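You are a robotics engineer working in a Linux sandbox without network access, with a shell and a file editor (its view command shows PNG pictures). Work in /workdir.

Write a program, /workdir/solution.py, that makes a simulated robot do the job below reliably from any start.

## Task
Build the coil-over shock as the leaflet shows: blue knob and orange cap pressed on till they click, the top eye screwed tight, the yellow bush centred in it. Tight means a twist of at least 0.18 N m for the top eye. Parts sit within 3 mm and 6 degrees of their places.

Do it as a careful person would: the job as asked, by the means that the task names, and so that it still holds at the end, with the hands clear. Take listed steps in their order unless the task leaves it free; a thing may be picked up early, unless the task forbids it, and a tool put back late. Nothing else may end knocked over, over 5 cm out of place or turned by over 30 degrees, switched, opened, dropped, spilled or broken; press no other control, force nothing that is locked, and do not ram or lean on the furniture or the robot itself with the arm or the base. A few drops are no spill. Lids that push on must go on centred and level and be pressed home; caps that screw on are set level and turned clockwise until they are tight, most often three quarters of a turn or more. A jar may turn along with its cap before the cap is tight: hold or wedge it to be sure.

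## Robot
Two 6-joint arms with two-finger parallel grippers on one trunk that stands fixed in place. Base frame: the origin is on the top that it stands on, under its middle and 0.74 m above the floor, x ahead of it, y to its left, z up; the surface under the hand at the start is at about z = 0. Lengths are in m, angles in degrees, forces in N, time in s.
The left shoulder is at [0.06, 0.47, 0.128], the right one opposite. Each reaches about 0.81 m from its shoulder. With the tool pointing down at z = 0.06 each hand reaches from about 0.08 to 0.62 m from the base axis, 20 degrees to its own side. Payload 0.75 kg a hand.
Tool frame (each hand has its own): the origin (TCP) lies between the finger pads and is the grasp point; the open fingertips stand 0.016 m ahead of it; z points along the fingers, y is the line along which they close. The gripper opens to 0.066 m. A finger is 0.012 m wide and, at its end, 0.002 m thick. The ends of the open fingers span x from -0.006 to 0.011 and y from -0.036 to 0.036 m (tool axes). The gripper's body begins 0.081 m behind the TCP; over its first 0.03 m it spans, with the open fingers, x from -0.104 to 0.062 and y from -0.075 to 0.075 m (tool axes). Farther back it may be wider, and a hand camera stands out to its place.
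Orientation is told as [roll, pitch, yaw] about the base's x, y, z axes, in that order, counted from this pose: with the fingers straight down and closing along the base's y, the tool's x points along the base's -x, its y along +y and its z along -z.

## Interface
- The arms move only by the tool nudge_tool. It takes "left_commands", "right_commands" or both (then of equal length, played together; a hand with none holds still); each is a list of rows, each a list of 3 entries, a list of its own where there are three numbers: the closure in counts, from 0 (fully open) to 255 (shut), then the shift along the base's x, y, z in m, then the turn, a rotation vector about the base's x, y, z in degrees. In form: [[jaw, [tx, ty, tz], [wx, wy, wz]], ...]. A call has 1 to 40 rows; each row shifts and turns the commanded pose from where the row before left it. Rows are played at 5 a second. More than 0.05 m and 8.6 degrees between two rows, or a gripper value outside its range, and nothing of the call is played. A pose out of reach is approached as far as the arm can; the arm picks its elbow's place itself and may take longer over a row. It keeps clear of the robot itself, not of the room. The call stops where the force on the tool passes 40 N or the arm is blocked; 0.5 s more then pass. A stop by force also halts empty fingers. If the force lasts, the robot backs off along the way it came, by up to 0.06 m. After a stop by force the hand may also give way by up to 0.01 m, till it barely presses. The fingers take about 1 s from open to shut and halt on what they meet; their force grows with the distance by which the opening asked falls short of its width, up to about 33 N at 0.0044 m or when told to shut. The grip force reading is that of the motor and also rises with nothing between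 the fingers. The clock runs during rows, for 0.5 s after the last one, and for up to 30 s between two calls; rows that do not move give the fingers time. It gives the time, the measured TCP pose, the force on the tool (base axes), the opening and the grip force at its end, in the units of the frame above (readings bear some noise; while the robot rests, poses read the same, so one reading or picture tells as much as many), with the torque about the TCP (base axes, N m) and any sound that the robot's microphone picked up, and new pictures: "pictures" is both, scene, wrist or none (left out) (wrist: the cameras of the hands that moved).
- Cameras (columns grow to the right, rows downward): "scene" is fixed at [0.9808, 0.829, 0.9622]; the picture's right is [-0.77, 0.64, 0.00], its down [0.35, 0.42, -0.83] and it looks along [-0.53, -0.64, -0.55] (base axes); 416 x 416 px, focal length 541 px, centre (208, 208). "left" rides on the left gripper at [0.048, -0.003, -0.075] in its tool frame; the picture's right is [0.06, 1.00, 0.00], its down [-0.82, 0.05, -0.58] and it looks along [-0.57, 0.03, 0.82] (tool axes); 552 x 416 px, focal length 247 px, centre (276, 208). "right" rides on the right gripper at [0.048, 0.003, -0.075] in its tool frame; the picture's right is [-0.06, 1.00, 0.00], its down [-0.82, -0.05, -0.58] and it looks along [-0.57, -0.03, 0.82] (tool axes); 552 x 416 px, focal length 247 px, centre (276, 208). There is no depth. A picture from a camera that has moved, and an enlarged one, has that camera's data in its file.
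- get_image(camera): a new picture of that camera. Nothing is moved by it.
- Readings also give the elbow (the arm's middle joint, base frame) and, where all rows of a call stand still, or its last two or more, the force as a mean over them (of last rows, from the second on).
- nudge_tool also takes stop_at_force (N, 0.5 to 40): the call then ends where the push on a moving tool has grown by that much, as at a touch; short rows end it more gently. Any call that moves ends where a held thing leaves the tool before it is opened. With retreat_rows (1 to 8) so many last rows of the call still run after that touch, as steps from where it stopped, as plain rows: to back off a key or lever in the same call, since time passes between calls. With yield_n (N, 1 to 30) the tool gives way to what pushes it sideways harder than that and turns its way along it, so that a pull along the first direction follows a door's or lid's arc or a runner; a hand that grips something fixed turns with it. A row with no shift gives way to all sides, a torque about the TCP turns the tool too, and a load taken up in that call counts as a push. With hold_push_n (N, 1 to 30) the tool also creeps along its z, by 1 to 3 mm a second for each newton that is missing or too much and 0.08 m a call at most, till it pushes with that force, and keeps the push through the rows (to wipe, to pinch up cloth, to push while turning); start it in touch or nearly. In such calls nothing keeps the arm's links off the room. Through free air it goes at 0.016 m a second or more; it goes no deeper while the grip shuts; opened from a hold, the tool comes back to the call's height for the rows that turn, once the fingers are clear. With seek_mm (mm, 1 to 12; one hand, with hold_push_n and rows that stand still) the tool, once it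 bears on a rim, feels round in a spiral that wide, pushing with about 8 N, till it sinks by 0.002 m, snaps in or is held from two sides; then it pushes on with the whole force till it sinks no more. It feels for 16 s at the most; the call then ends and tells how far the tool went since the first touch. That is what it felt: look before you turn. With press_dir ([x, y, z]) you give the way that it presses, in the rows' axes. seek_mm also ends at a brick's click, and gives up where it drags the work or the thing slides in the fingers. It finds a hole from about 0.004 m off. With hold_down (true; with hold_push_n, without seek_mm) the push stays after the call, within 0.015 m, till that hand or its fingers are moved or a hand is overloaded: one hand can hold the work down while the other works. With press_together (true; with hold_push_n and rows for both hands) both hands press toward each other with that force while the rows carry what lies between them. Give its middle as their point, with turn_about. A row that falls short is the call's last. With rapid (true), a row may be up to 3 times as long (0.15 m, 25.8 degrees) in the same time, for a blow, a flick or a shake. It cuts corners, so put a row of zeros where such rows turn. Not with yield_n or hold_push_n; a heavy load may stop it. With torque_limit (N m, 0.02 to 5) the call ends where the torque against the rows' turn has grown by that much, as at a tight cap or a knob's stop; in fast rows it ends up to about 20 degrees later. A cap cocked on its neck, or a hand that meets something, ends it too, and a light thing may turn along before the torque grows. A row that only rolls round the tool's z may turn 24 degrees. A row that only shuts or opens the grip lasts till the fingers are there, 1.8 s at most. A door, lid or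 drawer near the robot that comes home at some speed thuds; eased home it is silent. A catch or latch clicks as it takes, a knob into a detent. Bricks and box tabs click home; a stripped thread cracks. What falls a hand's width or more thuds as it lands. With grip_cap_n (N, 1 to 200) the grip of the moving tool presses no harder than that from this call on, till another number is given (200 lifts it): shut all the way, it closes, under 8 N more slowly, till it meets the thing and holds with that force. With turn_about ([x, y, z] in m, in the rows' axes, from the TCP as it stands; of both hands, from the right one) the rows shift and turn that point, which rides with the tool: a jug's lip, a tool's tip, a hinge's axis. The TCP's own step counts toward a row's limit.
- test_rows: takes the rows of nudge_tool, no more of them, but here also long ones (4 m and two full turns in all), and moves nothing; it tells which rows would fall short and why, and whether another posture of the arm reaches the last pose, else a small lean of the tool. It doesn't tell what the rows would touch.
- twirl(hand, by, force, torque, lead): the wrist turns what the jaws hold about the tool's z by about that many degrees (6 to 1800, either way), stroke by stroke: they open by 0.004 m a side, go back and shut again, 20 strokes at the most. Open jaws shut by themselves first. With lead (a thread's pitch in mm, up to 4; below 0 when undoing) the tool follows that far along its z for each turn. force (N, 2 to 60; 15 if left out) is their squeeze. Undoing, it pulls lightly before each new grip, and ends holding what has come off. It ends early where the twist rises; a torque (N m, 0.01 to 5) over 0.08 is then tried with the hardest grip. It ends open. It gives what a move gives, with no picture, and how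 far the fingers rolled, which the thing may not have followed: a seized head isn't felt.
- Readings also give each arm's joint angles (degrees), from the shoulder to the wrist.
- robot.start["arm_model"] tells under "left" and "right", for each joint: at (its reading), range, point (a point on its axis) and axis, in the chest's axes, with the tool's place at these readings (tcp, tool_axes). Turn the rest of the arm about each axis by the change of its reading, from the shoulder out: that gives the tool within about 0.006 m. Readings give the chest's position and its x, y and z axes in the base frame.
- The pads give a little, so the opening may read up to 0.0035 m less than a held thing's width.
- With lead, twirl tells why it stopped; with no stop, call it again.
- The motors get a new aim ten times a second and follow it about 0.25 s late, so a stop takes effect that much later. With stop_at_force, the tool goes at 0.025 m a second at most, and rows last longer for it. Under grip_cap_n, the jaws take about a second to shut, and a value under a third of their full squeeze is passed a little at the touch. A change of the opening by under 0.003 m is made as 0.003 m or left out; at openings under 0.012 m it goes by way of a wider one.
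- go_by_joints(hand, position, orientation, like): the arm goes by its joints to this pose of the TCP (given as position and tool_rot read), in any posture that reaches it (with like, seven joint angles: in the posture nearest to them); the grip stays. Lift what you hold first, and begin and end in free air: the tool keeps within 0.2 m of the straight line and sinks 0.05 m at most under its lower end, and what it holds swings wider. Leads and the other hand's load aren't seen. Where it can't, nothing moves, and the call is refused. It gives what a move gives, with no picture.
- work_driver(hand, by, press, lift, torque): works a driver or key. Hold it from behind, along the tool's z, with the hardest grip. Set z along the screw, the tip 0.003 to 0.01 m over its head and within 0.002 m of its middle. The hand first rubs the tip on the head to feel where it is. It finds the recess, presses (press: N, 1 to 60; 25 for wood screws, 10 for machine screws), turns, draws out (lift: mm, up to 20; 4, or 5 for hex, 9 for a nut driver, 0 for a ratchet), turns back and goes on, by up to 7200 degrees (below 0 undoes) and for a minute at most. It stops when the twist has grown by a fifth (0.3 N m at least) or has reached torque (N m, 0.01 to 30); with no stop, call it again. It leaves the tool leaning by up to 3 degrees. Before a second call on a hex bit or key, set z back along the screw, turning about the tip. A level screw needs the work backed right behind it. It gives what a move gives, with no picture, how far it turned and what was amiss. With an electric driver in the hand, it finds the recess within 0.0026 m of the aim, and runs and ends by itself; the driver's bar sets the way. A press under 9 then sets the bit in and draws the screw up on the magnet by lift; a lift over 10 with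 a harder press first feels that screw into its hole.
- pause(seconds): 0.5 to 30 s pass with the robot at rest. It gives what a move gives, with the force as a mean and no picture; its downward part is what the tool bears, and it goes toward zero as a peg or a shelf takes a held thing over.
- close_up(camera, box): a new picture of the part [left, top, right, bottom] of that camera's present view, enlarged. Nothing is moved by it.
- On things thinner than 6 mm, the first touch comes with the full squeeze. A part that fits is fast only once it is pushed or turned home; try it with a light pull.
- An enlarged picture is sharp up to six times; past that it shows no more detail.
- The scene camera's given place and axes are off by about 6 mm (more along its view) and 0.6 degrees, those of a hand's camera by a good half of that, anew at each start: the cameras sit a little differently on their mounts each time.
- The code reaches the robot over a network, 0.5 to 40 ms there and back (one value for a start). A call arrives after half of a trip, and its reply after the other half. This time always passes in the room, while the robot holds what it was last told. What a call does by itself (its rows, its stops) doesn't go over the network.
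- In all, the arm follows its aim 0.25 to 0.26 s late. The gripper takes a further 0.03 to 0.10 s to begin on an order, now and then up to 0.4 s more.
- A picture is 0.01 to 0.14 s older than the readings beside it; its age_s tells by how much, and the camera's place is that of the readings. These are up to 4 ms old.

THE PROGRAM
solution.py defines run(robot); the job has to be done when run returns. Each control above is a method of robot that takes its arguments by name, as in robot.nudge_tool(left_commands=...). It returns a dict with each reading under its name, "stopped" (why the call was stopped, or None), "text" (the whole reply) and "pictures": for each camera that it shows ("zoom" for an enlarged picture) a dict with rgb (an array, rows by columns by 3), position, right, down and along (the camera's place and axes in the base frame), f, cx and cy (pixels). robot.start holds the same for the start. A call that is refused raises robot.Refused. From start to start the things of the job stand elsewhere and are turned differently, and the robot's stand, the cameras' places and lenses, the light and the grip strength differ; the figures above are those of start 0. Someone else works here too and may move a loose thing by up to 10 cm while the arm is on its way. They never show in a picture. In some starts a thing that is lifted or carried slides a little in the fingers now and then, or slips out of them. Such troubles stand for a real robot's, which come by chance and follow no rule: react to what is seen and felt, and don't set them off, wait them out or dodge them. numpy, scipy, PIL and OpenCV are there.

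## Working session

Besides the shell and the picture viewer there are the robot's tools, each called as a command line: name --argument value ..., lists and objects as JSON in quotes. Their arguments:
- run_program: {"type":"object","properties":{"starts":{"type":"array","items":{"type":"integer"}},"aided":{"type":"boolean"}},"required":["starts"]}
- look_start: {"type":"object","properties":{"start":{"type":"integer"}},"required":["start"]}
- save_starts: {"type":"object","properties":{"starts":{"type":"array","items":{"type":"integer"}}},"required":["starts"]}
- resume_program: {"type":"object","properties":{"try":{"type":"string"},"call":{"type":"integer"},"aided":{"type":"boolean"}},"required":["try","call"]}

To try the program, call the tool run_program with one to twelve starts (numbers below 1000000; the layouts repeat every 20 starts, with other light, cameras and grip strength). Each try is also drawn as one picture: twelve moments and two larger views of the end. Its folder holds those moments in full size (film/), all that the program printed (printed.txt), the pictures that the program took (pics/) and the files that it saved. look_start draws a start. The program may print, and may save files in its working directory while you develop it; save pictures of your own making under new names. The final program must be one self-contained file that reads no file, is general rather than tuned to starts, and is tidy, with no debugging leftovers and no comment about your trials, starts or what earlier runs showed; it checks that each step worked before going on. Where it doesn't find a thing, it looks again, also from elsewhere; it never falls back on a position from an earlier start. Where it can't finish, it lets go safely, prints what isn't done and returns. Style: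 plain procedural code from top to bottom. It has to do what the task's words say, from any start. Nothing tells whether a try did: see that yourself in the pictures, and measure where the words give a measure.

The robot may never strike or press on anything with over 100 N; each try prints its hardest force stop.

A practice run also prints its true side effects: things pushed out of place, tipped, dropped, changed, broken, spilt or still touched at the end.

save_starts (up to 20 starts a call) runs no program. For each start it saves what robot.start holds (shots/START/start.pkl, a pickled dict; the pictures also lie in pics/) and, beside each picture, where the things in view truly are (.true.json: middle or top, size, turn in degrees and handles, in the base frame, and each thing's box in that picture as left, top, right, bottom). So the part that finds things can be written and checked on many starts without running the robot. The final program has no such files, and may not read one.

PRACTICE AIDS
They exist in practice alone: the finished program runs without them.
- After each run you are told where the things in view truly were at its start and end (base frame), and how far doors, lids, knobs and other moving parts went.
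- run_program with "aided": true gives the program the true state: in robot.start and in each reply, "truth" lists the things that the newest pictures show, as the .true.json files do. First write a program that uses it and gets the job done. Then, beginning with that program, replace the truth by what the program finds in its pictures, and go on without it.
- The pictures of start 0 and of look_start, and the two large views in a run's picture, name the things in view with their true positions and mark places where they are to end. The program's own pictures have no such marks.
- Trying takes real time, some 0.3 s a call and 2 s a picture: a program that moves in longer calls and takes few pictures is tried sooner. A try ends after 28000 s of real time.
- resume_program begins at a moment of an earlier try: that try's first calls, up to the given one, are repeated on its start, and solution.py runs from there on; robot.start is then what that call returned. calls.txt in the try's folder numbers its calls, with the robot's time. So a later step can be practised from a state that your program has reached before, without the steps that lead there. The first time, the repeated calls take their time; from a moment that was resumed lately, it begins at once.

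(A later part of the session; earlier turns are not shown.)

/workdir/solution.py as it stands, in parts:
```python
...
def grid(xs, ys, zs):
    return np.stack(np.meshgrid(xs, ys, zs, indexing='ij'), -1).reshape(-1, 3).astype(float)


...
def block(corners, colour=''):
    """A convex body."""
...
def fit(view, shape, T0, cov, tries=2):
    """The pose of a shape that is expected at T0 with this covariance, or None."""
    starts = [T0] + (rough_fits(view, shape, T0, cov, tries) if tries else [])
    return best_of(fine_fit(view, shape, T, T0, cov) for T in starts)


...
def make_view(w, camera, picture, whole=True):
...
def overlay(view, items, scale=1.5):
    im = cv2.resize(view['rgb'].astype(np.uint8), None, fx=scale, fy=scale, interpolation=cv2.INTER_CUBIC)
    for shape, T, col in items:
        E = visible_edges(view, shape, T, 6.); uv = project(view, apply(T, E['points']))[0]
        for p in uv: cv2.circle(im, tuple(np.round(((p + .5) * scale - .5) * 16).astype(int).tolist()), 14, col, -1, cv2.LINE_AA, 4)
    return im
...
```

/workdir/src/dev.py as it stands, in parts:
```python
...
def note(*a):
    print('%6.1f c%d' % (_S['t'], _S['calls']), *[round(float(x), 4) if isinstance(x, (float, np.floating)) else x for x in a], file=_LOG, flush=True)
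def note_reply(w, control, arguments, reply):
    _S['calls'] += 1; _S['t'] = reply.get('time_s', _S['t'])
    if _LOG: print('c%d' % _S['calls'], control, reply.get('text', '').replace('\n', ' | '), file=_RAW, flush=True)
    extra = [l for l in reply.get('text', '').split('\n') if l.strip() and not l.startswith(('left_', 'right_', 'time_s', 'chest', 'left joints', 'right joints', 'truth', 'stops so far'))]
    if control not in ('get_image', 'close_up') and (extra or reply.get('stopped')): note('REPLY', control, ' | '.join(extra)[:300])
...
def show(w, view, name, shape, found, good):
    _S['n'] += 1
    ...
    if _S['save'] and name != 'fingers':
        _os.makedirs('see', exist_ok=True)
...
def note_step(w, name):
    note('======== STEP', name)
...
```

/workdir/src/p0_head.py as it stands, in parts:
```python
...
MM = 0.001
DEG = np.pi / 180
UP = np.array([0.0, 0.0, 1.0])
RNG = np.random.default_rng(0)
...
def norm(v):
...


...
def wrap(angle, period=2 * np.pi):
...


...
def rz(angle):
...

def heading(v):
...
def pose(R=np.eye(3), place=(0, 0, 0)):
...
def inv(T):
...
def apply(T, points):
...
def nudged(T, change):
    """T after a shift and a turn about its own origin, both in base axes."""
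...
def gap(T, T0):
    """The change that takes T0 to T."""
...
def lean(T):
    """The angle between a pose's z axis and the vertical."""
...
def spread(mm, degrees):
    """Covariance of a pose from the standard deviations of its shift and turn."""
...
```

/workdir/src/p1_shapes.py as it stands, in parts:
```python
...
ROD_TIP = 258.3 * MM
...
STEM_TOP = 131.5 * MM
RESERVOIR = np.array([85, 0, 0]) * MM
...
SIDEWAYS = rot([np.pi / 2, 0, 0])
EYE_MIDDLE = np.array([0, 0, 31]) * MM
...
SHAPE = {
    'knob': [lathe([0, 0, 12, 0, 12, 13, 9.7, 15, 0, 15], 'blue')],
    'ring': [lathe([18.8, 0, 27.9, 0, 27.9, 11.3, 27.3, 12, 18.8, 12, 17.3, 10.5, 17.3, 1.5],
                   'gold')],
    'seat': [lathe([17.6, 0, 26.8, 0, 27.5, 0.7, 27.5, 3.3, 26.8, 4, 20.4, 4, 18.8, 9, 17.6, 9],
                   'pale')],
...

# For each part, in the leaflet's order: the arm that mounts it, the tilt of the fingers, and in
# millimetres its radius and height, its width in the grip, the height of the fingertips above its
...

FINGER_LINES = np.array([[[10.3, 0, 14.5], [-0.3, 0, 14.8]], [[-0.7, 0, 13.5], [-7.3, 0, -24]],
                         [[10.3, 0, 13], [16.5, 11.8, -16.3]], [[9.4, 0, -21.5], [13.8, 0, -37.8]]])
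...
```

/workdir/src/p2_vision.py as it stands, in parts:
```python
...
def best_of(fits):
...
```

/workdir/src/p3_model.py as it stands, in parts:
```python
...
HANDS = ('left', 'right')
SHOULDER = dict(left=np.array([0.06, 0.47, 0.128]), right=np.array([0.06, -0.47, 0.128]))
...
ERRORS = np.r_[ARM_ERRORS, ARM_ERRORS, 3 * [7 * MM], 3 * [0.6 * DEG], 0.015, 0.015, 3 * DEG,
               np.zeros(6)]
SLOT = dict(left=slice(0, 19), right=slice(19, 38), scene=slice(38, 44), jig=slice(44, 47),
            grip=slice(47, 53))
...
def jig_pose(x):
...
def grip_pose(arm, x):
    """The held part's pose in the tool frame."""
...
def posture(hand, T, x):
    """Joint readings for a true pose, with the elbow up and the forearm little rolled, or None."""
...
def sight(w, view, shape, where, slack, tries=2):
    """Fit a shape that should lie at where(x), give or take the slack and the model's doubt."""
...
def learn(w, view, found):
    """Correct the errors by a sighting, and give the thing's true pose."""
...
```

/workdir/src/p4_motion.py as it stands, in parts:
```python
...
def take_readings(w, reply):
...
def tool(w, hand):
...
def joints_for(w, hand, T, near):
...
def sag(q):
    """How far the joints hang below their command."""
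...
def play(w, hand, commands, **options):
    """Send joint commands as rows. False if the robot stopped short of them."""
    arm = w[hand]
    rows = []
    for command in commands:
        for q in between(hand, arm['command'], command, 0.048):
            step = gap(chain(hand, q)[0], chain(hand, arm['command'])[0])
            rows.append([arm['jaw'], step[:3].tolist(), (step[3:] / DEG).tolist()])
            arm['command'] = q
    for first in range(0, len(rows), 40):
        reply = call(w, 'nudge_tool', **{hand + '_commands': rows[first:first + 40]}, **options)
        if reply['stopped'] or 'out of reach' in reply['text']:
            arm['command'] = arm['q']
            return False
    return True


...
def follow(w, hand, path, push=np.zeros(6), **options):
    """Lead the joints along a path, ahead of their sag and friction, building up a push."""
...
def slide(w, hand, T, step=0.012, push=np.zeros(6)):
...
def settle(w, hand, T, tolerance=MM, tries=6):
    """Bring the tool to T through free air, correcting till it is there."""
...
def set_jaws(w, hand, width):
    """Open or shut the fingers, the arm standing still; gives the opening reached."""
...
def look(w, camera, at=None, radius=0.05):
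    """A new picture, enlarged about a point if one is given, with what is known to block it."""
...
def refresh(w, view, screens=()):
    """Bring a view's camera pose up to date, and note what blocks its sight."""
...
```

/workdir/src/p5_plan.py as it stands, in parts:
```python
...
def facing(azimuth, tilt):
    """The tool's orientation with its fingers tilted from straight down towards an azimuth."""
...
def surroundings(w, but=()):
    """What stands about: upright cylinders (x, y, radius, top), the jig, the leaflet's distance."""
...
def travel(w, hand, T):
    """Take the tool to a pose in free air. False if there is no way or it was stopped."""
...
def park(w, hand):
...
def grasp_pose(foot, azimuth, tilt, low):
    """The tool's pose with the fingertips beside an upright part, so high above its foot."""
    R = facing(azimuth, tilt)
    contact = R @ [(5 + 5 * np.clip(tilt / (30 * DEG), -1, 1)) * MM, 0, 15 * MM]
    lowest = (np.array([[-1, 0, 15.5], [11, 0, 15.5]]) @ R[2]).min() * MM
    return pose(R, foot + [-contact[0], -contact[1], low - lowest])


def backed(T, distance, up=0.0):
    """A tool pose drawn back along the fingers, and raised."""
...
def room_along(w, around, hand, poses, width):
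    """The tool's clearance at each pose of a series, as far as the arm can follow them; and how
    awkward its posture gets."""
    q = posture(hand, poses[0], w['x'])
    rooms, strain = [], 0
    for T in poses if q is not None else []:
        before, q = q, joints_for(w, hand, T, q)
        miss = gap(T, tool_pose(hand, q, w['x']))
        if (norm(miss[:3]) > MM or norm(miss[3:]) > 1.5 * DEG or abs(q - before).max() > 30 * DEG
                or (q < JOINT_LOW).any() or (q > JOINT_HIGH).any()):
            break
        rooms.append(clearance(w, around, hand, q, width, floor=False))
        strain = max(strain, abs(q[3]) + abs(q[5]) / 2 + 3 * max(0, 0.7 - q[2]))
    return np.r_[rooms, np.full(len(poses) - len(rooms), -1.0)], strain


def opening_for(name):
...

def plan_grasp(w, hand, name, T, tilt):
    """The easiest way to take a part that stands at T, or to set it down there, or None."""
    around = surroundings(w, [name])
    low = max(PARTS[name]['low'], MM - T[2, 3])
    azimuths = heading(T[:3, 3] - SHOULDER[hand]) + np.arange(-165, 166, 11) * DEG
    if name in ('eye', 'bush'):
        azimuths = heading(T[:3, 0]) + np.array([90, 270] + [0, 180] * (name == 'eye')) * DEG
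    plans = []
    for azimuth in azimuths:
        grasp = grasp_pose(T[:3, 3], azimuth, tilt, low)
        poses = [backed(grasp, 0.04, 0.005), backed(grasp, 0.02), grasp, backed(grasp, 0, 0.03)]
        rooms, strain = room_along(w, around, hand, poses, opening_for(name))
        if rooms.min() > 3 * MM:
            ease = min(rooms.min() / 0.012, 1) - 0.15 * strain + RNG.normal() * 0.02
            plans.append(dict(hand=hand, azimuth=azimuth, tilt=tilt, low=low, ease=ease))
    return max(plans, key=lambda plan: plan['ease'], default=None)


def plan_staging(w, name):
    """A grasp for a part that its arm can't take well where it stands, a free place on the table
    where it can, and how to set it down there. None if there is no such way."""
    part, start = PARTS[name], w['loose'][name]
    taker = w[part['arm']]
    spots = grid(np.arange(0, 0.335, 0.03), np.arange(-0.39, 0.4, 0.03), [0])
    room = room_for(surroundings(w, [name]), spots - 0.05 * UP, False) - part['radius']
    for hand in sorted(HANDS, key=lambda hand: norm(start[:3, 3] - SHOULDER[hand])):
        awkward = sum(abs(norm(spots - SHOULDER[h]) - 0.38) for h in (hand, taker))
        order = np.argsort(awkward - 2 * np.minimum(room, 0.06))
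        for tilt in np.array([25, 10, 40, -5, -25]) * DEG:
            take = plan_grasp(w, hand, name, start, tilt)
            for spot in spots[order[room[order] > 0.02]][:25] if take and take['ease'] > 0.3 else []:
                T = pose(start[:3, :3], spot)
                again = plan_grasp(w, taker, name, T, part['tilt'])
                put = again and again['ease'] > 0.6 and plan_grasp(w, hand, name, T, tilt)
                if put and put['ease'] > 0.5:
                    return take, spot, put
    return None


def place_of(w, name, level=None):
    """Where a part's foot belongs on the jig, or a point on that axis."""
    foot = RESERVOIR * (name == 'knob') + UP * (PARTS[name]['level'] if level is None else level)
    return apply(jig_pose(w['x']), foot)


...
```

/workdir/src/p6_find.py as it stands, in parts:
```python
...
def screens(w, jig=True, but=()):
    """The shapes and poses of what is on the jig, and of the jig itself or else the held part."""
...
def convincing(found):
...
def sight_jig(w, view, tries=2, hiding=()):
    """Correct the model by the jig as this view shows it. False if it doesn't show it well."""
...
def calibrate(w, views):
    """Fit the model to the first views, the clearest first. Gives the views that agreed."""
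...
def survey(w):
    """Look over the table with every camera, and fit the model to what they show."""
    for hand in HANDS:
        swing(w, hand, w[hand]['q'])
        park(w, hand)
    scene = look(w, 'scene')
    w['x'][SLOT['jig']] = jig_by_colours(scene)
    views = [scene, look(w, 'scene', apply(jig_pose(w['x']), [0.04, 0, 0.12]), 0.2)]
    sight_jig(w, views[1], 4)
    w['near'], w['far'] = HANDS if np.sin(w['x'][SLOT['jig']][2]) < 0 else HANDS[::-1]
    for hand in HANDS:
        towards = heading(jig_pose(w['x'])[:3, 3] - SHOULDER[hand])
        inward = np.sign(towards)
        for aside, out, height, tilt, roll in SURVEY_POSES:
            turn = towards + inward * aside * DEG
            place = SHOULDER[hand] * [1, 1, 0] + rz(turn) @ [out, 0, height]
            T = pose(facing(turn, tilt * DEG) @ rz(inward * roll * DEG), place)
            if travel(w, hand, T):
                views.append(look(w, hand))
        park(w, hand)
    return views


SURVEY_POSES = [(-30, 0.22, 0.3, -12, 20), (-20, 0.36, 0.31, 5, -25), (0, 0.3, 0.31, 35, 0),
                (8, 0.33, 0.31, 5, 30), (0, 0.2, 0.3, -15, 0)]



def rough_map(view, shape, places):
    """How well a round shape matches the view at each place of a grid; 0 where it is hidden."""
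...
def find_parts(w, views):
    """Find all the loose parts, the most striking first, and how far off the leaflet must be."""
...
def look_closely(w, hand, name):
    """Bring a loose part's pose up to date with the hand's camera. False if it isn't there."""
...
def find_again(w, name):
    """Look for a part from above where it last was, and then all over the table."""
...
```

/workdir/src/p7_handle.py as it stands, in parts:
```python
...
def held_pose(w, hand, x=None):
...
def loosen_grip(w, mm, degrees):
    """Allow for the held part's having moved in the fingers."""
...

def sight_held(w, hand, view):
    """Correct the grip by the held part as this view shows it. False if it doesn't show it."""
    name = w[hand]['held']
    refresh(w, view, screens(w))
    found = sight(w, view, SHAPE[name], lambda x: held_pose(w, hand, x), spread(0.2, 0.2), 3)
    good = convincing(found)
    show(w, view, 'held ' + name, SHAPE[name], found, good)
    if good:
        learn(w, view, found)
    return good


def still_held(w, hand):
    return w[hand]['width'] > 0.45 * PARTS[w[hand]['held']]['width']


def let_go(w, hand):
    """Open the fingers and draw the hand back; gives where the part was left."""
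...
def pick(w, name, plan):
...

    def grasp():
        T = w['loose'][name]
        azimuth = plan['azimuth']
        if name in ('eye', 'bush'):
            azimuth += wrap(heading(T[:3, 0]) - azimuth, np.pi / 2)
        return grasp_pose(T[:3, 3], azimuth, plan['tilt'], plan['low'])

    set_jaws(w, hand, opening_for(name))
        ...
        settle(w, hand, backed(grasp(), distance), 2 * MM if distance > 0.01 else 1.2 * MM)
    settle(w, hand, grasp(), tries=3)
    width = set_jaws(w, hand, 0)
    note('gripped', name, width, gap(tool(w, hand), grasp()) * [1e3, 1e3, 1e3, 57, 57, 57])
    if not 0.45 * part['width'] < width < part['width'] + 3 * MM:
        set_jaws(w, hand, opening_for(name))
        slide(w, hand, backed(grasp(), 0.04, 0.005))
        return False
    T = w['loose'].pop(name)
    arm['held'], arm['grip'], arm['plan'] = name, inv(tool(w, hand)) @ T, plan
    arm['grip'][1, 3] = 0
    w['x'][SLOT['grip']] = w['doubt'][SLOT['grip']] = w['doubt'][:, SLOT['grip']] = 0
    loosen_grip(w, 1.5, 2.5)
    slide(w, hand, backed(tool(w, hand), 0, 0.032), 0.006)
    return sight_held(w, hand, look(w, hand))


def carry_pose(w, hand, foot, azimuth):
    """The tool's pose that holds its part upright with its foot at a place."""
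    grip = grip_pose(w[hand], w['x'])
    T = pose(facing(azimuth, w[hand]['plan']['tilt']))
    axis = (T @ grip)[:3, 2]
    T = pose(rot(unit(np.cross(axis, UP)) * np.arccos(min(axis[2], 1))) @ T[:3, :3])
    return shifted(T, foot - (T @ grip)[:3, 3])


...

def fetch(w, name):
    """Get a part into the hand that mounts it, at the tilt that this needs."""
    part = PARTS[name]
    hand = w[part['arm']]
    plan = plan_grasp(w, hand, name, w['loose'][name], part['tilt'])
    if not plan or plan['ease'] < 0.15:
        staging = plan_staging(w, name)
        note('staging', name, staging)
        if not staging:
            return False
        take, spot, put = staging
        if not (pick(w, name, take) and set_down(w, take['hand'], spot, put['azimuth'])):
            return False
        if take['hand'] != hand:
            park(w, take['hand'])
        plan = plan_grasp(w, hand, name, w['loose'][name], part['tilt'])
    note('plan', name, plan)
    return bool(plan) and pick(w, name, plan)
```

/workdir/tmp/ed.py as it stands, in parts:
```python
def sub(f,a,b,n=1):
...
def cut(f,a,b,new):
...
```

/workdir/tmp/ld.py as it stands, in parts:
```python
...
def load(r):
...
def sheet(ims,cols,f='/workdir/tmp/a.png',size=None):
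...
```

```bash
cd /workdir && cp -r src old/src_ctx3 && python3 - <<'EOF'
exec(open('tmp/ed.py').read())
cut('p1_shapes.py',"# For each part, in the leaflet's order","FINGER_LINES =",'''# For each part, in the leaflet's order: the arm that mounts it and the tilt of the fingers. Then,
# in millimetres: its radius and height, its width in the grip, the height of the fingertips above
# its foot, and the radius of the peg on which it is kept; and the levels of its foot where its way
# gets narrow, where it rests unforced, and when it is home.
PARTS = {name: dict(arm=arm, tilt=tilt * DEG, **dict(zip(
    ('radius', 'height', 'width', 'low', 'peg', 'ledge', 'rest', 'level'), np.array(sizes) * MM)))
    for name, arm, tilt, *sizes in [
        ('knob', 'far', 30, 12, 15, 24, 4, 0, 131.5, 123.5, 122.6),
        ('ring', 'near', 50, 28, 12, 55.8, 3, 0, 165.5, 82.6, 82.6),
        ('seat', 'far', 45, 27.5, 9, 55, -2.5, 20, 165.5, 94.6, 94.6),
        ('helper', 'near', 45, 26, 28, 52, 10, 0, 165.5, 98.6, 98.6),
        ('coupler', 'far', 45, 27.5, 18, 55, 5.5, 0, 165.5, 121.6, 121.6),
        ('cap', 'far', 35, 17, 12, 34, 3, 0, 252.3, 166, 165.4),
        ('packer', 'far', 35, 15.5, 5, 31, -2, 9, 258.3, 177.4, 177.4),
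        ('cone', 'near', 35, 15.5, 30, 31, 4, 0, 258.3, 182.4, 182.4),
        ('spring', 'near', 30, 27.5, 102, 55, 78, 0, 180, 134.6, 134.6),
        ('perch', 'near', 25, 27.5, 13, 55, 5.5, 0, 258.3, 231.6, 231.6),
        ('eye', 'far', 35, 17, 47, 32, 26, 9, 258.3, 249.2, 244.6),
        ('bush', 'far', 40, 19, 20, 20, 4.5, 14, 8.5, -16, -16)]}

# The bush goes on end first: this end stands for its foot.
LEADING_END = {name: pose() for name in PARTS} | dict(bush=pose(SIDEWAYS, [0, 16 * MM, 10 * MM]))

''')
sub('p4_motion.py',"            arm['command'] = arm['q']\n","            arm['command'] = arm['q'] - sag(arm['q']) - arm['bias']\n")
sub('p5_plan.py',"strain = max(strain, abs(q[3]) + abs(q[5]) / 2 + 3 * max(0, 0.7 - q[2]))","strain = max(strain, abs(q[3]) + abs(q[5]) / 2 + 4 * max(0, 0.95 - q[2]))")
cut('p5_plan.py',"def plan_grasp","def plan_staging",'''def grasp_of(name, T, azimuth, tilt, low):
    """The tool's pose that takes a part which stands at T; the bush is taken by its rear end."""
    return grasp_pose(T[:3, 3] - (name == 'bush') * 12.5 * MM * rz(azimuth)[:, 0], azimuth, tilt, low)


def plan_grasp(w, hand, name, T, tilt):
    """The easiest way to take a part that stands at T, or to set it down there, or None."""
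    around = surroundings(w, [name])
    low = max(PARTS[name]['low'], MM - T[2, 3])
    azimuths = heading(T[:3, 3] - SHOULDER[hand]) + np.arange(-165, 166, 11) * DEG
    if name in ('eye', 'bush'):
        azimuths = heading(T[:3, 0]) + np.array([90, 270] + [0, 180] * (name == 'eye')) * DEG
    plans = []
    for azimuth in azimuths:
        grasp = grasp_of(name, T, azimuth, tilt, low)
        poses = [backed(grasp, 0.04, 0.005), backed(grasp, 0.02), grasp, backed(grasp, 0, 0.03)]
        rooms, strain = room_along(w, around, hand, poses, opening_for(name))
        if rooms.min() > 3 * MM:
            ease = min(rooms.min() / 0.012, 1) - 0.15 * strain + RNG.normal() * 0.02
            plans.append(dict(hand=hand, azimuth=azimuth, tilt=tilt, low=low, ease=ease))
    return max(plans, key=lambda plan: plan['ease'], default=None)


''')
cut('p5_plan.py',"def place_of",None,'''def seat_of(w, name, level=None):
    """The pose of a part's foot at a level of its way home, which runs down this pose's z axis."""
    start = pose(place=apply(jig_pose(w['x']), RESERVOIR * (name == 'knob')))
    if name == 'bush':
        start = pose(w['mounted']['eye'][:3, :3] @ rz(w['side']) @ SIDEWAYS,
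                     place_of(w, 'eye') + EYE_MIDDLE)
    return start @ pose(place=UP * (PARTS[name]['level'] if level is None else level))


def place_of(w, name, level=None):
    return seat_of(w, name, level)[:3, 3]


def tool_on(seat, hold, azimuth):
    """The tool's pose that puts a foot, which has the pose hold in the tool frame, on a seat."""
    return seat @ pose(rz(azimuth + np.pi / 2 - heading(hold[1, :3]))) @ inv(hold)


def plan_descent(w, hand, name, hold, top, end, width):
    """The cost and azimuth of the best way to lower a part from the top level towards the end,
    and the level to which the hand gets; or None."""
    around = surroundings(w, [name] + ['eye'] * (name == 'bush'))
    levels = end + (top - end) * np.linspace(1, 0, 2 + int((top - end) / 0.012)) ** 1.5
    radial = heading(apply(inv(seat_of(w, name)), SHOULDER[hand])) + np.pi
    plans = []
    for azimuth in radial + np.arange(-180, 180, 10) * DEG:
        poses = [tool_on(seat_of(w, name, level), hold, azimuth) for level in levels]
        rooms, strain = room_along(w, around, hand, poses, width)
        count = np.argmin(np.r_[rooms, 0] > 4 * MM)
        if count:
            cost = (levels[count - 1] - end) / 0.02 + 0.3 * strain
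            cost -= 50 * min(rooms[:count].min(), 0.008)
            plans.append((cost, azimuth, levels[count - 1]))
    return min(plans, default=None)
''')
sub('p6_find.py',"""        views.append(look(w, hand))
        park(w, hand)
    return views
""" if False else "(8, 0.33, 0.31, 5, 30), (0, 0.2, 0.3, -15, 0)]\n\n\n\n","(8, 0.33, 0.31, 5, 30), (0, 0.2, 0.3, -15, 0)]\n\n\n")
cut('p7_handle.py',"def sight_held","def still_held",'''def sight_held(w, hand, view):
    """Correct the grip by the held part as this view shows it. False if it doesn't show it."""
    name = w[hand]['held']
    refresh(w, view, screens(w))
    found = sight(w, view, SHAPE[name], lambda x: held_pose(w, hand, x), spread(0.2, 0.2), 3)
    if view['camera'] == hand and not (convincing(found) and found['surprise'] < 12):
        loosen_grip(w, 4, 7)
        found = sight(w, view, SHAPE[name], lambda x: held_pose(w, hand, x), spread(0.2, 0.2), 6)
    show(w, view, 'held ' + name, SHAPE[name], found, convincing(found))
    if convincing(found):
        learn(w, view, found)
    return convincing(found)


''')
sub('p7_handle.py',"""    def grasp():
        T = w['loose'][name]
        azimuth = plan['azimuth']
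        if name in ('eye', 'bush'):
            azimuth += wrap(heading(T[:3, 0]) - azimuth, np.pi / 2)
        return grasp_pose(T[:3, 3], azimuth, plan['tilt'], plan['low'])
""","""    def azimuth():
        turn = wrap(heading(w['loose'][name][:3, 0]) - plan['azimuth'], np.pi / 2)
        return plan['azimuth'] + turn * (name in ('eye', 'bush'))

    def grasp():
        return grasp_of(name, w['loose'][name], azimuth(), plan['tilt'], plan['low'])
""")
sub('p7_handle.py',"""    T = w['loose'].pop(name)
    arm['held'], arm['grip'], arm['plan'] = name, inv(tool(w, hand)) @ T, plan
""","""    if name == 'bush':
        w['loose'][name][:3, :3] = rz(azimuth() - np.pi / 2)
    arm['held'], arm['grip'] = name, inv(tool(w, hand)) @ w['loose'].pop(name)
""")
cut('p7_handle.py',"def carry_pose","def fetch",'''def hold_of(w, hand):
    """The pose of the held part's foot in the tool frame."""
    return grip_pose(w[hand], w['x']) @ LEADING_END[w[hand]['held']]


def set_down(w, hand, spot, azimuth):
    """Stand the held part on the table."""
    name = w[hand]['held']

    def above(height):
        return tool_on(pose(place=spot + height * UP), grip_pose(w[hand], w['x']), azimuth)

    if not travel(w, hand, above(0.03)):
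        return False
    loosen_grip(w, 1, 2)
    sight_held(w, hand, look(w, hand))
    settle(w, hand, above(0.008), 2 * MM)
    slide(w, hand, above(-0.002), 0.003)
    T = let_go(w, hand)
    w['loose'][name] = pose(rz(heading(T[:3, 0])), T[:3, 3] * [1, 1, 0])
    return look_closely(w, hand, name)


''')
EOF
cat > src/p8a_mount.py <<'EOF'
# ---------------------------------------------------------------------------------------------
# Mounting the parts
# ---------------------------------------------------------------------------------------------

# How parts are pushed home: the fingers' tilt to the part's axis, their opening, its length.
PUSHES = dict(knob=(25 * DEG, 0, 15 * MM), cap=(35 * DEG, 19 * MM, 12 * MM),
              bush=(-50 * DEG, 10 * MM, 32 * MM))


def carry_pose(w, hand, level, azimuth, aside=(0, 0, 0)):
    """The tool's pose that has the held part at a level of its way."""
    return tool_on(seat_of(w, w[hand]['held'], level) @ pose(place=aside), hold_of(w, hand), azimuth)


def held_offset(w, hand):
    """The held part's foot as seen from level 0 of its way."""
    return inv(seat_of(w, w[hand]['held'], 0)) @ tool(w, hand) @ hold_of(w, hand)


def observe(w, hand):
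    """See how the held part and the jig stand to each other. False if the part isn't seen."""
    if not still_held(w, hand):
        return False
    loosen_grip(w, 0.7, 1.5)
    seen = False
    for view in (look(w, hand), look(w, 'scene', held_pose(w, hand)[:3, 3] - 0.03 * UP, 0.09)):
        seen |= view['camera'] == hand and sight_held(w, hand, view)
        sight_jig(w, view, 2, screens(w, jig=False))
        if 'eye' in w['mounted']:
            sight_eye(w, view)
    seen |= sight_held(w, hand, view)
    note('observed', held_offset(w, hand)[:3, 3] * 1e3, held_offset(w, hand)[:2, 2] / DEG)
    return seen


def lower(w, hand, level, azimuth, step=0.008):
    """Take the held part along its way. Gives how far its foot stays above the level."""
    slide(w, hand, carry_pose(w, hand, level, azimuth), step)
    note('lowered', level, held_offset(w, hand)[:3, 3] * 1e3, w[hand]['force'])
    return held_offset(w, hand)[2, 3] - level


def wiggle(w, hand, level, azimuth):
    """Feel round in a spiral, bearing on lightly."""
    path = [w[hand]['q']]
    for turn in np.linspace(0, 2.5, 21):
        aside = rz(2 * np.pi * turn)[:, 0] * min(1 + turn, 2.5, 8 * (2.5 - turn)) * MM
        path.append(joints_for(w, hand, carry_pose(w, hand, level, azimuth, aside), path[-1]))
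    note('WIGGLE')
    follow(w, hand, path[1:])


def pass_ledge(w, hand, azimuth):
    """Get the held part past the place where its way gets narrow."""
    ledge = PARTS[w[hand]['held']]['ledge']
    for _ in range(4):
        settle(w, hand, carry_pose(w, hand, ledge + 5 * MM, azimuth), 1.5 * MM)
        if not observe(w, hand):
            return False
        settle(w, hand, carry_pose(w, hand, ledge + 5 * MM, azimuth), 0.7 * MM)
        if lower(w, hand, ledge - 5 * MM, azimuth, 0.002) > 2.5 * MM:
            wiggle(w, hand, ledge - 5 * MM, azimuth)
        observe(w, hand)
        if held_offset(w, hand)[2, 3] < ledge - 2 * MM:
            return True
    return False


def plan_way(w, hand, name):
    """The azimuth in which the held part goes on, and the levels at which its way begins and ends."""
    part, hold = PARTS[name], hold_of(w, hand)
    top = {'knob': STEM_TOP, 'bush': 0.01}.get(name, ROD_TIP) + 0.02
    tips = apply(inv(hold), FINGERTIP)[:, 2].min()
    end = max(part['rest'], (0.012 if name == 'bush' else part['level']) - tips)
    plans = []
    for side in (0, np.pi) if name == 'bush' else (0,):
        plan = plan_descent(dict(w, side=side), hand, name, hold, top, end, part['width'] + 0.011)
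        plans += [(*plan, side)] if plan else []
    note('descent', name, end, plans)
    if plans:
        _, azimuth, end, w['side'] = min(plans)
        return azimuth, top, end
    return None


def thread_on(w, hand, name):
    """Take the held part along its way as far as it goes unforced, and leave it there."""
    note_step(w, 'held' + name)
    for _ in range(3):
        way = plan_way(w, hand, name)
        if not way:
            return False
        azimuth, top, end = way
        start = carry_pose(w, hand, top, azimuth)
        miss = gap(start, tool(w, hand))
        if norm(miss[:3]) < 0.02 and norm(miss[3:]) < 15 * DEG:
            break
        if not (travel(w, hand, start) and observe(w, hand)):
            return False
    if not pass_ledge(w, hand, azimuth):
        return False
    if held_offset(w, hand)[2, 3] > end + 0.015:
        lower(w, hand, end + 0.006, azimuth)
    lower(w, hand, end, azimuth, 0.002)
    put_on_record(w, name, let_go(w, hand))
    return True


def put_on_record(w, name, T):
    """Count a part as mounted, turned about its axis as T is."""
    seat = seat_of(w, name, PARTS[name]['rest'])
    spin = heading((inv(seat) @ T @ LEADING_END[name])[:3, 0])
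    w['mounted'][name] = seat @ pose(rz(spin)) @ inv(LEADING_END[name])


def measure(w, hand, name, doubt=3):
    """How far above its home a mounted part is, by the scene camera or the hand's; None if it
    isn't seen, or not on its axis."""
    T, seat = w['mounted'][name], seat_of(w, name)
    turn = np.kron(np.eye(2), seat[:3, :3])
    slack = turn @ spread([1, 1, doubt], [2, 2, 15 if name in ('helper', 'spring') else 0.01]) @ turn.T
    heights = []
    for view in (look(w, 'scene', T[:3, 3] + PARTS[name]['height'] / 2 * UP, 0.08), look(w, hand)):
        refresh(w, view, screens(w, but=[name]))
        found = sight(w, view, SHAPE[name], lambda x: T, slack, 4)
        show(w, view, 'mounted ' + name, SHAPE[name], found, convincing(found))
        if convincing(found):
            offset = inv(seat) @ found['T'] @ LEADING_END[name]
            if norm(offset[:2, 3]) < 4 * MM and lean(offset) < 5 * DEG:
                heights.append(offset[2, 3])
    note('measured', name, np.array(heights) * 1e3)
    return np.average(heights, weights=[3, 1][:len(heights)]) if heights else None


def approach(w, hand, name, level):
    """Bring the fingertips close to the rear end of a mounted part whose foot is at a level.
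    Gives a function from the part's level to the tool's pose that touches it, or None."""
    tilt, width, length = PUSHES[name]
    hold = inv(grasp_pose(length * UP, 0, tilt, 0))
    end = PARTS[name]['level']
    plan = plan_descent(w, hand, name, hold, level + 0.025, end, width)
    note('push plan', name, plan)
    if not plan or plan[2] > end + MM:
        return None

    def touching(at):
        return tool_on(seat_of(w, name, at), hold, plan[1])

    set_jaws(w, hand, width)
    if not travel(w, hand, touching(level + 0.025)):
        return None
    view = look(w, hand)
    sight_jig(w, view, 2, screens(w, jig=False))
    if name == 'bush':
        sight_eye(w, view)
    settle(w, hand, touching(level + 0.007))
    return touching


def press_home(w, hand, name):
    """Press on the knob, or on the cap either side of the rod, ever harder till it clicks."""
    rest, clicks = PARTS[name]['rest'], w['clicks']
    touching = approach(w, hand, name, rest)
    if not touching:
        return False
    slide(w, hand, touching(rest), 0.002)
    q, push = w[hand]['q'], np.zeros(6)
    while w['clicks'] == clicks and w[hand]['force'][2] < 31 and push[2] > -45:
        push[:3] += [*np.clip(w[hand]['force'][:2] / 3, -2, 2), -5]
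        if not follow(w, hand, 2 * [q], push):
            break
        note('pressed', push[:3], tool(w, hand)[:3, 3] * 1e3, w[hand]['force'])
    follow(w, hand, 3 * [w[hand]['q']])
    slide(w, hand, touching(rest + 0.01))
    slide(w, hand, backed(tool(w, hand), 0.03, 0.005))
    return w['clicks'] > clicks


def centre_bush(w, hand):
    """Push the bush along the eye, from either side, till it sticks out alike on both."""
    home = PARTS['bush']['level']
    for _ in range(7):
        miss = measure(w, hand, 'bush', 6)
        if miss is None or abs(miss) < 1.3 * MM:
            return miss is not None
        if miss < 0:
            w['side'] += np.pi
        w['mounted']['bush'] = seat_of(w, 'bush', home + abs(miss)) @ inv(LEADING_END['bush'])
        touching = approach(w, hand, 'bush', home + abs(miss))
        if not touching:
            return False
        axis = seat_of(w, 'bush')[:3, 2]
        for force in range(0, 30, 3):
            slide(w, hand, touching(home + 0.3 * MM), 0.0015, np.r_[-force * axis, 0, 0, 0])
            note('pushed', force, gap(tool(w, hand), touching(home))[:3] @ axis * 1e3, w[hand]['force'])
            if gap(tool(w, hand), touching(home))[:3] @ axis < MM:
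                break
        w['mounted']['bush'] = seat_of(w, 'bush') @ inv(LEADING_END['bush'])
        slide(w, hand, backed(touching(home + 0.015), 0.02))
    return False
EOF
cat > src/p8b_eye.py <<'EOF'
# ---------------------------------------------------------------------------------------------
# Screwing the eye tight
# ---------------------------------------------------------------------------------------------

PITCH = 1.2 * MM
TIGHT = 0.4  # N m as read, of which the wrist's friction takes about 0.1
AROUND_EYE = 52 * MM


def sight_eye(w, view, yaws=None):
    """Correct the model by the mounted eye. With yaws to try, find how it is turned, and how far
    down it is, as well. False if the view doesn't show it."""
    T = w['mounted']['eye']
    refresh(w, view, screens(w, but=['eye']) + screens(w, jig=False, but=w['mounted']))

    def turned(yaw):
        return lambda x: pose(rz(yaw) @ T[:3, :3], [*jig_pose(x)[:2, 3], T[2, 3]])

    slack = spread(0.3, [0.3, 0.3, 1.5]) if yaws is None else spread([0.3, 0.3, 2], [0.5, 0.5, 15])
    found = best_of(sight(w, view, SHAPE['eye'], turned(yaw), slack, 2)
                    for yaw in ([0] if yaws is None else yaws))
    show(w, view, 'eye', SHAPE['eye'], found, convincing(found))
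    if convincing(found):
        seen = learn(w, view, found)
        if yaws is None:
            seen = nudged(T, 0.5 * gap(seen, T) * [0, 0, 0, 0, 0, 1])
        w['mounted']['eye'] = pose(rz(heading(seen[:3, 0])), place_of(w, 'eye', seen[2, 3]))
        note('eye at', seen[2, 3] * 1e3, wrap(heading(seen[:3, 0]) - w['x'][SLOT['jig']][2], np.pi) / DEG)
    return convincing(found)


def look_at_eye(w):
    view = look(w, 'scene', place_of(w, 'eye') + 0.02 * UP, 0.05)
    return sight_eye(w, view, np.arange(0, 180, 30) * DEG)


def wrench_pose(w, azimuth, tilt, level):
    """The tool's pose with the fingers on the eye's ring, when the eye's foot is at this level."""
    return pose(facing(azimuth, tilt), place_of(w, 'eye', level + 0.036 - 0.004 * np.sin(tilt)))


def plan_strokes(w, hand):
    """The least tilt at which the arm, well bent, can turn the eye, and how far in one stroke."""
    radial = heading(place_of(w, 'eye') - SHOULDER[hand])
    for tilt, span in np.array([(0, 180), (8, 90), (14, 90), (20, 90), (28, 90), (35, 90)]) * DEG:
        joints = [posture(hand, wrench_pose(w, radial + side * (span / 2 + 15 * DEG), tilt,
                                            PARTS['eye']['rest']), w['x']) for side in (-1, 0, 1)]
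        if all(q is not None and q[2] > 42 * DEG for q in joints):
            break
    return radial, tilt, span


def swivel(w, hand, start, end, tilt, level, **options):
    """Take the tool round the rod's axis from one azimuth to another."""
    path = [w[hand]['q']]
    for azimuth in np.linspace(start, end, int(abs(end - start) / (6.5 * DEG)) + 2)[1:]:
        path.append(joints_for(w, hand, wrench_pose(w, azimuth, tilt, level), path[-1]))
    return follow(w, hand, path[1:], **options)


def azimuth_of(w, hand, near):
    return near + wrap(heading(tool(w, hand)[:3, 1]) - np.pi / 2 - near)


def twist_home(w, hand, radial, tilt, level):
    """Turn on by small steps while the twist rises. True once it stays at the full twist."""
    start, firm = azimuth_of(w, hand, radial), 0
    for step in range(1, 25):
        swivel(w, hand, start - (step - 1) * 1.5 * DEG, start - step * 1.5 * DEG, tilt, level)
        twist = w[hand]['torque'][2]
        note('twist', step, w[hand]['q'][5] / DEG, w[hand]['force'], w[hand]['torque'], w[hand]['width'])
        firm += twist > TIGHT
        if firm == 2 or twist > 1.3 * TIGHT or (step > 5 and twist < 0.4 * TIGHT):
            break
    return twist > TIGHT


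def screw_eye(w):
    """Turn the eye clockwise, stroke by stroke, till it is tight."""
    hand, other = sorted(HANDS, key=lambda hand: norm(place_of(w, 'eye') - SHOULDER[hand]))
    park(w, other)
    radial, tilt, span = plan_strokes(w, hand)
    note('strokes', hand, tilt / DEG, span / DEG)

    def first_from(azimuth):
        return radial + 15 * DEG + wrap(azimuth - radial - 15 * DEG, span)

    if not (look_at_eye(w) or look_at_eye(w)):
        return False
    level = w['mounted']['eye'][2, 3]
    start = first_from(heading(w['mounted']['eye'][:3, 0]))
    set_jaws(w, hand, AROUND_EYE)
    if not travel(w, hand, backed(wrench_pose(w, start, tilt, level), 0.04)):
        return False
    for distance in (0.015, 0):
        sight_eye(w, look(w, hand))
        settle(w, hand, backed(wrench_pose(w, start, tilt, level), distance), 1.5 * MM)
    tight = False
    for _ in range(int(8 * 360 * DEG / span)):
        settle(w, hand, wrench_pose(w, start, tilt, level), 1.2 * MM, 4)
        if set_jaws(w, hand, 0) < 0.012:
            break
        end = radial - span / 2
        free = swivel(w, hand, start, end, tilt, level - PITCH * span / (2 * np.pi), torque_limit=0.1)
        now = azimuth_of(w, hand, radial)
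        note('stroke', free, (start - now) / DEG, tool(w, hand)[:3, 3] * 1e3, w[hand]['force'], w[hand]['torque'], w[hand]['width'])
        level = max(PARTS['eye']['level'], level - PITCH * (start - now) / (2 * np.pi))
        if not free or w[hand]['torque'][2] > 0.5 * TIGHT:
            tight = twist_home(w, hand, radial, tilt, level)
            now = azimuth_of(w, hand, radial)
        if tight:
            break
        set_jaws(w, hand, AROUND_EYE)
        start = first_from(now)
        swivel(w, hand, now, start, tilt, level)
    set_jaws(w, hand, AROUND_EYE)
    slide(w, hand, backed(tool(w, hand), 0.04))
    park(w, hand)
    w['mounted']['eye'][2, 3] = level
    return look_at_eye(w) and tight and w['mounted']['eye'][2, 3] < PARTS['eye']['level'] + 2 * MM
EOF
cat > src/p9_run.py <<'EOF'
# ---------------------------------------------------------------------------------------------
# The job
# ---------------------------------------------------------------------------------------------

def new_state(robot):
    w = dict(robot=robot, x=np.zeros(len(ERRORS)), doubt=np.diag(ERRORS ** 2), views={}, clicks=0,
             white={camera: np.array([150.0, 168, 175]) for camera in HANDS + ('scene',)},
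             loose={}, mounted={}, pegs={}, leaflet=0.15, side=0)
    for hand in HANDS:
        w[hand] = dict(jaw=0, bias=np.zeros(6), held=None)
    take_readings(w, robot.start)
    return w


def put_on(w, name):
    """Fetch a part and put it on, looking for it again whenever it isn't where it should be."""
    hand = w[PARTS[name]['arm']]
    for _ in range(5):
        park(w, HANDS[hand == 'left'])
        if (w[hand]['held'] or fetch(w, name)) and thread_on(w, hand, name):
            return True
        for arm in HANDS:
            if w[arm]['held'] and not still_held(w, arm):
                w['loose'][name] = pose(place=held_pose(w, arm)[:3, 3] * [1, 1, 0])
                w[arm]['held'] = None
        if not w[hand]['held']:
            find_again(w, name)
    return False


def fit_part(w, name):
    """One step of the leaflet. True if the part is seen, and heard or felt, to be home."""
    hand, clicks = w[PARTS[name]['arm']], w['clicks']
    if name not in w['mounted'] and not put_on(w, name):
        return False
    note_step(w, 'on' + name)
    if name == 'eye':
        return screw_eye(w) or screw_eye(w)
    if name == 'bush':
        return centre_bush(w, hand)
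    if name in PUSHES and w['clicks'] == clicks and not any(press_home(w, hand, name) for _ in range(3)):
        return False
    miss = measure(w, hand, name)
    return miss is not None and abs(miss) < 2.5 * MM


def assemble(w):
    for name in PARTS:
        if name in w.get('done', ()):
            continue
        note_step(w, name)
        if not fit_part(w, name):
            print('Not done:', name)
            note('FAILED', name)
            return
        w['done'] = w.get('done', []) + [name]
    for hand in HANDS:
        park(w, hand)
    note('ALL DONE')


def run(robot):
    w = new_state(robot)
    find_parts(w, calibrate(w, survey(w)))
    assemble(w)
EOF
python3 - <<'EOF'
exec(open('/workdir/tmp/ed.py').read())
sub('p1_shapes.py',"FINGER_LINES =","FINGERTIP = np.array([[-1, 0, 15.5], [11, 0, 15.5]]) * MM\nFINGER_LINES =")
sub('p5_plan.py',"""    contact = R @ [(5 + 5 * np.clip(tilt / (30 * DEG), -1, 1)) * MM, 0, 15 * MM]
    lowest = (np.array([[-1, 0, 15.5], [11, 0, 15.5]]) @ R[2]).min() * MM
    return pose(R, foot + [-contact[0], -contact[1], low - lowest])""","""    contact = R @ [(5 + 5 * np.clip(tilt / (30 * DEG), -1, 1)) * MM, 0, 15 * MM]
    return pose(R, foot + [-contact[0], -contact[1], low - (FINGERTIP @ R[2]).min()])""")
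sub('dev.py',"'truth', 'stops so far'))]","'truth', 'stops so far')) and 'stops so far' not in l and 'joints allow' not in l]")
EOF
python3 build.py
cat > exp.py <<'EOF'
w['side']=0; w['done']=list(PARTS)[:11]; w['mounted'].pop('cone',None)
assemble(w)
EOF
ls runs/025_start10/*.pkl; grep -E "^64[678] " runs/025_start10/calls.txt; echo "/workdir/runs/025_start10/state_bush_647.pkl /workdir/exp.py" > resume.txt
```

```text
1852 lines; long: 
runs/025_start10/state_bush_647.pkl
runs/025_start10/state_overbush0_654.pkl
runs/025_start10/state_overbush1_664.pkl
646 808.0 s go_by_joints
647 808.0 s close_up
648 808.5 s close_up
```

resume_program --try "025_start10" --call 647

```text
start 10: the program ran to its end; ended at 881 s after 60 calls; force stops 0; side effects: none; picture: runs/026_start10/film.png
truly, at the start (base frame, m): preload ring middle [0.255, -0.313, 0.006], turned 120.0 degrees; thrust seat middle [0.072, 0.159, 0.027], turned 93.0 degrees; helper spring middle [0.141, -0.196, 0.014], turned 124.0 degrees; spring coupler middle [0.233, 0.272, 0.009], turned 73.0 degrees; travel packer middle [0.148, 0.163, 0.025], turned 93.0 degrees; bump cone middle [0.192, -0.404, 0.015], turned 76.0 degrees; main spring middle [0.053, -0.286, 0.051], turned 54.0 degrees; top perch middle [0.283, -0.181, 0.007], turned 87.0 degrees; eye bush middle [0.132, 0.262, 0.032], turned 93.0 degrees; body cap middle [0.237, 0.025, 0.006], turned 117.0 degrees; top eye middle [0.052, 0.258, 0.046], turned 93.0 degrees; adjuster knob middle [0.141, -0.297, 0.008], turned 75.0 degrees
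truly, at the end (base frame, m): preload ring middle [0.13, -0.09, 0.088], turned -55.0 degrees; thrust seat middle [0.13, -0.09, 0.098], turned -133.0 degrees; helper spring middle [0.13, -0.091, 0.112], turned 16.0 degrees; spring coupler middle [0.13, -0.09, 0.13], turned 162.0 degrees; bump cone middle [0.192, -0.404, 0.015], turned 76.0 degrees; main spring middle [0.129, -0.091, 0.185], turned 119.0 degrees; top perch middle [0.13, -0.09, 0.237], turned 114.0 degrees; eye bush middle [0.132, 0.262, 0.032], turned 93.0 degrees; top eye middle [0.13, -0.09, 0.267], turned -164.0 degrees; adjuster knob middle [0.13, -0.005, 0.13], turned -70.0 degrees; spring board middle [0.099, 0.211, 0.014], turned 93.0 degrees; leaflet middle [-0.185, 0.032, 0.133], turned 86.0 degrees
Not done: bush
```

```bash
cd /workdir && grep -vE "jig OK|jig NO" runs/026_start10/log.txt | cut -c1-190
```

```text
 808.0 c647 ======== STEP bush
 808.0 c647 plan bush {'hand': 'left', 'azimuth': np.float64(3.141644480930376), 'tilt': 0.6981317007977318, 'low': np.float64(0.0045000000000000005), 'ease': np.float64(0.7457523478669422)}
 809.6 c648 travel left [0.18 0.27 0.08] (4, array([-41.37,   4.71, 124.33, -21.54,  83.75, 146.48]))
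 814.4 c653   see#264 left bush OK sc0.66 rk1.33 su2.8 n100 [-2.25 -6.38 -0.21 -0.03 -0.02  1.68]
 815.9 c654 settle 1 [ 0.3  -0.93  0.07 -0.13 -0.07  0.17] [0.   0.   0.03 0.   0.04 0.  ]
 815.9 c655   see#265 left bush OK sc0.75 rk1.43 su0.0 n123 [ 0.11 -0.25 -0.09  0.   -0.    0.6 ]
 817.1 c656 settle 1 [ 0.33 -0.43 -0.41 -0.04 -0.07  0.16] [-0.   -0.03  0.03  0.    0.08  0.  ]
 819.0 c658 settle 2 [-0.1  -0.67  0.02 -0.17 -0.07 -0.1 ] [-0.01 -0.06  0.06  0.    0.13  0.  ]
 820.9 c659 gripped bush 0.0276 [ 0.6   0.36  0.08  0.21 -0.08  0.03]
 826.0 c662 travel left [0.09 0.25 0.2 ] (3, array([-83.43, -16.26, 113.94,   2.75,  96.37,  -3.19]))
 830.1 c666 travel left [0.18 0.28 0.2 ] (1, array([-59.72, -22.95, 118.74,   2.78,  88.49,  -3.52]))
 831.4 c669   candidate bush [0.13 0.26 0.02] 2.3269 1.4892 [np.float64(0.77), np.float64(0.72)]
 831.4 c669   candidate bush [0.14 0.26 0.01] 2.2133 1.5626 [np.float64(0.83), np.float64(0.78)]
 831.4 c669   candidate bush [0.14 0.26 0.  ] 2.1705 1.4174 [np.float64(0.71), np.float64(0.69)]
 831.4 c669 found again bush 1.5626 [137.01 259.74  12.  ]
 831.4 c669 staging bush ({'hand': 'left', 'azimuth': np.float64(6.333486887612086), 'tilt': np.float64(-0.08726646259971647), 'low': np.float64(0.0045000000000000005), 'ease': np.float64(0.
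 838.4 c670 travel left [0.13 0.26 0.08] (2, array([-68.16, -16.48, 138.2 ,  -2.75,  59.34, -70.09]))
 840.8 c673   see#266 left bush OK sc0.50 rk1.10 su1.5 n187 [ 0.49  1.64  0.67  0.   -0.04  0.23]
 842.2 c674 settle 1 [ 0.67 -1.47  0.34 -0.13 -0.14  0.3 ] [ 0.01 -0.06  0.1   0.    0.04  0.  ]
 842.2 c675   see#267 left bush NO sc0.37 rk0.87 su2.4 n208 [ 3.03 -0.95  0.72  0.01 -0.17  4.8 ]
 844.5 c676 travel left [0.09 0.25 0.2 ] (2, array([-82.79, -16.26, 113.87,   2.76,  96.42,  -3.22]))
 846.8 c679 travel left [0.18 0.28 0.2 ] (1, array([-59.09, -22.96, 118.67,   2.82,  88.55,  -3.56]))
 848.1 c682   candidate bush [0.13 0.26 0.02] 2.351 1.4803 [np.float64(0.77), np.float64(0.71)]
 848.1 c682   candidate bush [0.13 0.26 0.01] 2.2353 1.5059 [np.float64(0.81), np.float64(0.75)]
 848.1 c682   candidate bush [0.14 0.26 0.  ] 2.1339 1.3893 [np.float64(0.7), np.float64(0.68)]
 848.1 c682 found again bush 1.5059 [135.81 259.84  12.  ]
 848.1 c682 staging bush None
 854.3 c683 travel left [0.09 0.25 0.2 ] (1, array([-83.3 , -16.26, 113.87,   2.76,  96.42,  -3.22]))
 855.6 c685 travel left [0.18 0.28 0.2 ] (1, array([-59.6 , -22.96, 118.66,   2.82,  88.55,  -3.55]))
 856.8 c688   candidate bush [0.13 0.26 0.02] 2.2957 1.4603 [np.float64(0.75), np.float64(0.68)]
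 856.8 c688   candidate bush [0.14 0.26 0.01] 2.2318 1.5371 [np.float64(0.79), np.float64(0.81)]
 856.8 c688   candidate bush [0.14 0.26 0.  ] 2.1887 1.4237 [np.float64(0.76), np.float64(0.66)]
 856.8 c688 found again bush 1.5371 [134.31 259.34  12.  ]
 856.8 c688 staging bush None
 862.9 c689 travel left [0.09 0.25 0.2 ] (1, array([-83.7 , -16.26, 113.87,   2.76,  96.42,  -3.21]))
 864.1 c691 travel left [0.17 0.28 0.2 ] (1, array([-60.  , -22.96, 118.66,   2.81,  88.55,  -3.54]))
 865.4 c694   candidate bush [0.13 0.26 0.02] 2.3499 1.4715 [np.float64(0.76), np.float64(0.68)]
 865.4 c694   candidate bush [0.14 0.26 0.  ] 2.2542 1.4278 [np.float64(0.74), np.float64(0.7)]
 865.4 c694   candidate bush [0.13 0.26 0.01] 2.1894 1.5189 [np.float64(0.81), np.float64(0.77)]
 865.4 c694 found again bush 1.5189 [135.02 259.5   12.  ]
 865.4 c694 staging bush ({'hand': 'left', 'azimuth': np.float64(6.329297359734942), 'tilt': np.float64(-0.08726646259971647), 'low': np.float64(0.0045000000000000005), 'ease': np.float64(0.
 871.7 c695 travel left [0.13 0.26 0.08] (2, array([-68.64, -16.6 , 138.23,  -2.72,  59.4 , -70.36]))
 874.0 c698   see#268 left bush OK sc0.52 rk1.12 su1.7 n185 [ 1.84  2.01  0.66  0.   -0.06  0.28]
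 875.5 c699 settle 1 [ 0.34 -0.03  0.25 -0.15 -0.17 -0.09] [ 0.    0.07 -0.03  0.    0.04  0.  ]
 875.5 c700   see#269 left bush NO sc0.39 rk0.90 su1.3 n208 [ 3.62 -0.51  0.36  0.   -0.04  4.81]
 877.8 c701 travel left [0.09 0.25 0.2 ] (2, array([-82.96, -16.26, 113.8 ,   2.79,  96.48,  -3.23]))
 880.1 c704 travel left [0.18 0.28 0.2 ] (1, array([-59.26, -22.96, 118.59,   2.87,  88.61,  -3.56]))
 881.4 c707   candidate bush [0.13 0.26 0.02] 2.4287 1.4719 [np.float64(0.76), np.float64(0.71)]
 881.4 c707   candidate bush [0.13 0.26 0.01] 2.2809 1.5134 [np.float64(0.81), np.float64(0.76)]
 881.4 c707   candidate bush [0.14 0.26 0.01] 2.2413 1.5395 [np.float64(0.82), np.float64(0.78)]
 881.4 c707 found again bush 1.5395 [136.63 259.99  12.  ]
 881.4 c707 FAILED bush
```

```bash
cd /workdir && ls runs/025_start10/pics | tail -22 | tr '\n' ' '; cat > tmp/t13.py <<'EOF'
exec(open('/workdir/tmp/ld.py').read())
import json,glob
from solution import overlay
w,_=pickle.load(open('runs/025_start10/state_overbush1_664.pkl','rb'))
fs=[f for f in sorted(glob.glob('runs/025_start10/pics/*zoom.json'))][-3:]
ims=[]
for f in fs:
    d=json.load(open(f)); d['rgb']=cv2.imread(f[:-4]+'png')[...,::-1]
    v=make_view(w,'scene',d,False)
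    T0=w['loose']['bush']; v['T']=v['given']
    fd=fit(v,SHAPE['bush'],T0,spread([10,10,10],[3,3,4]),6); T=fd['T']; print(fd['score'],gap(T,T0)*1e3)
    hw,hl,top=map(float,sys.argv[1:4])
    B=[block(grid([-hw,hw],[-hl,hl],[-10,top]))]
    ims.append(overlay(v,[(SHAPE['bush'],T,(0,255,0)),(B,T,(255,0,0))],1)[::-1,::-1])
sheet(ims,2)
EOF
python3 tmp/t13.py 14 10 5
```

```text
710_zoom.json 710_zoom.png 711_zoom.json 711_zoom.png 716_left.json 716_left.png 717_zoom.json 717_zoom.png 726_left.json 726_left.png 727_zoom.json 727_zoom.png 733_zoom.json 733_zoom.png 0.6817176379239511 [  8.18   8.26  -6.76  -0.38 -45.28  -1.79]
0.6860795884803974 [ -4.78 -12.62   5.53   3.82 -11.42 -12.  ]
0.7080917347080096 [  4.33   3.39   1.81   0.07 -20.08  13.2 ]
```

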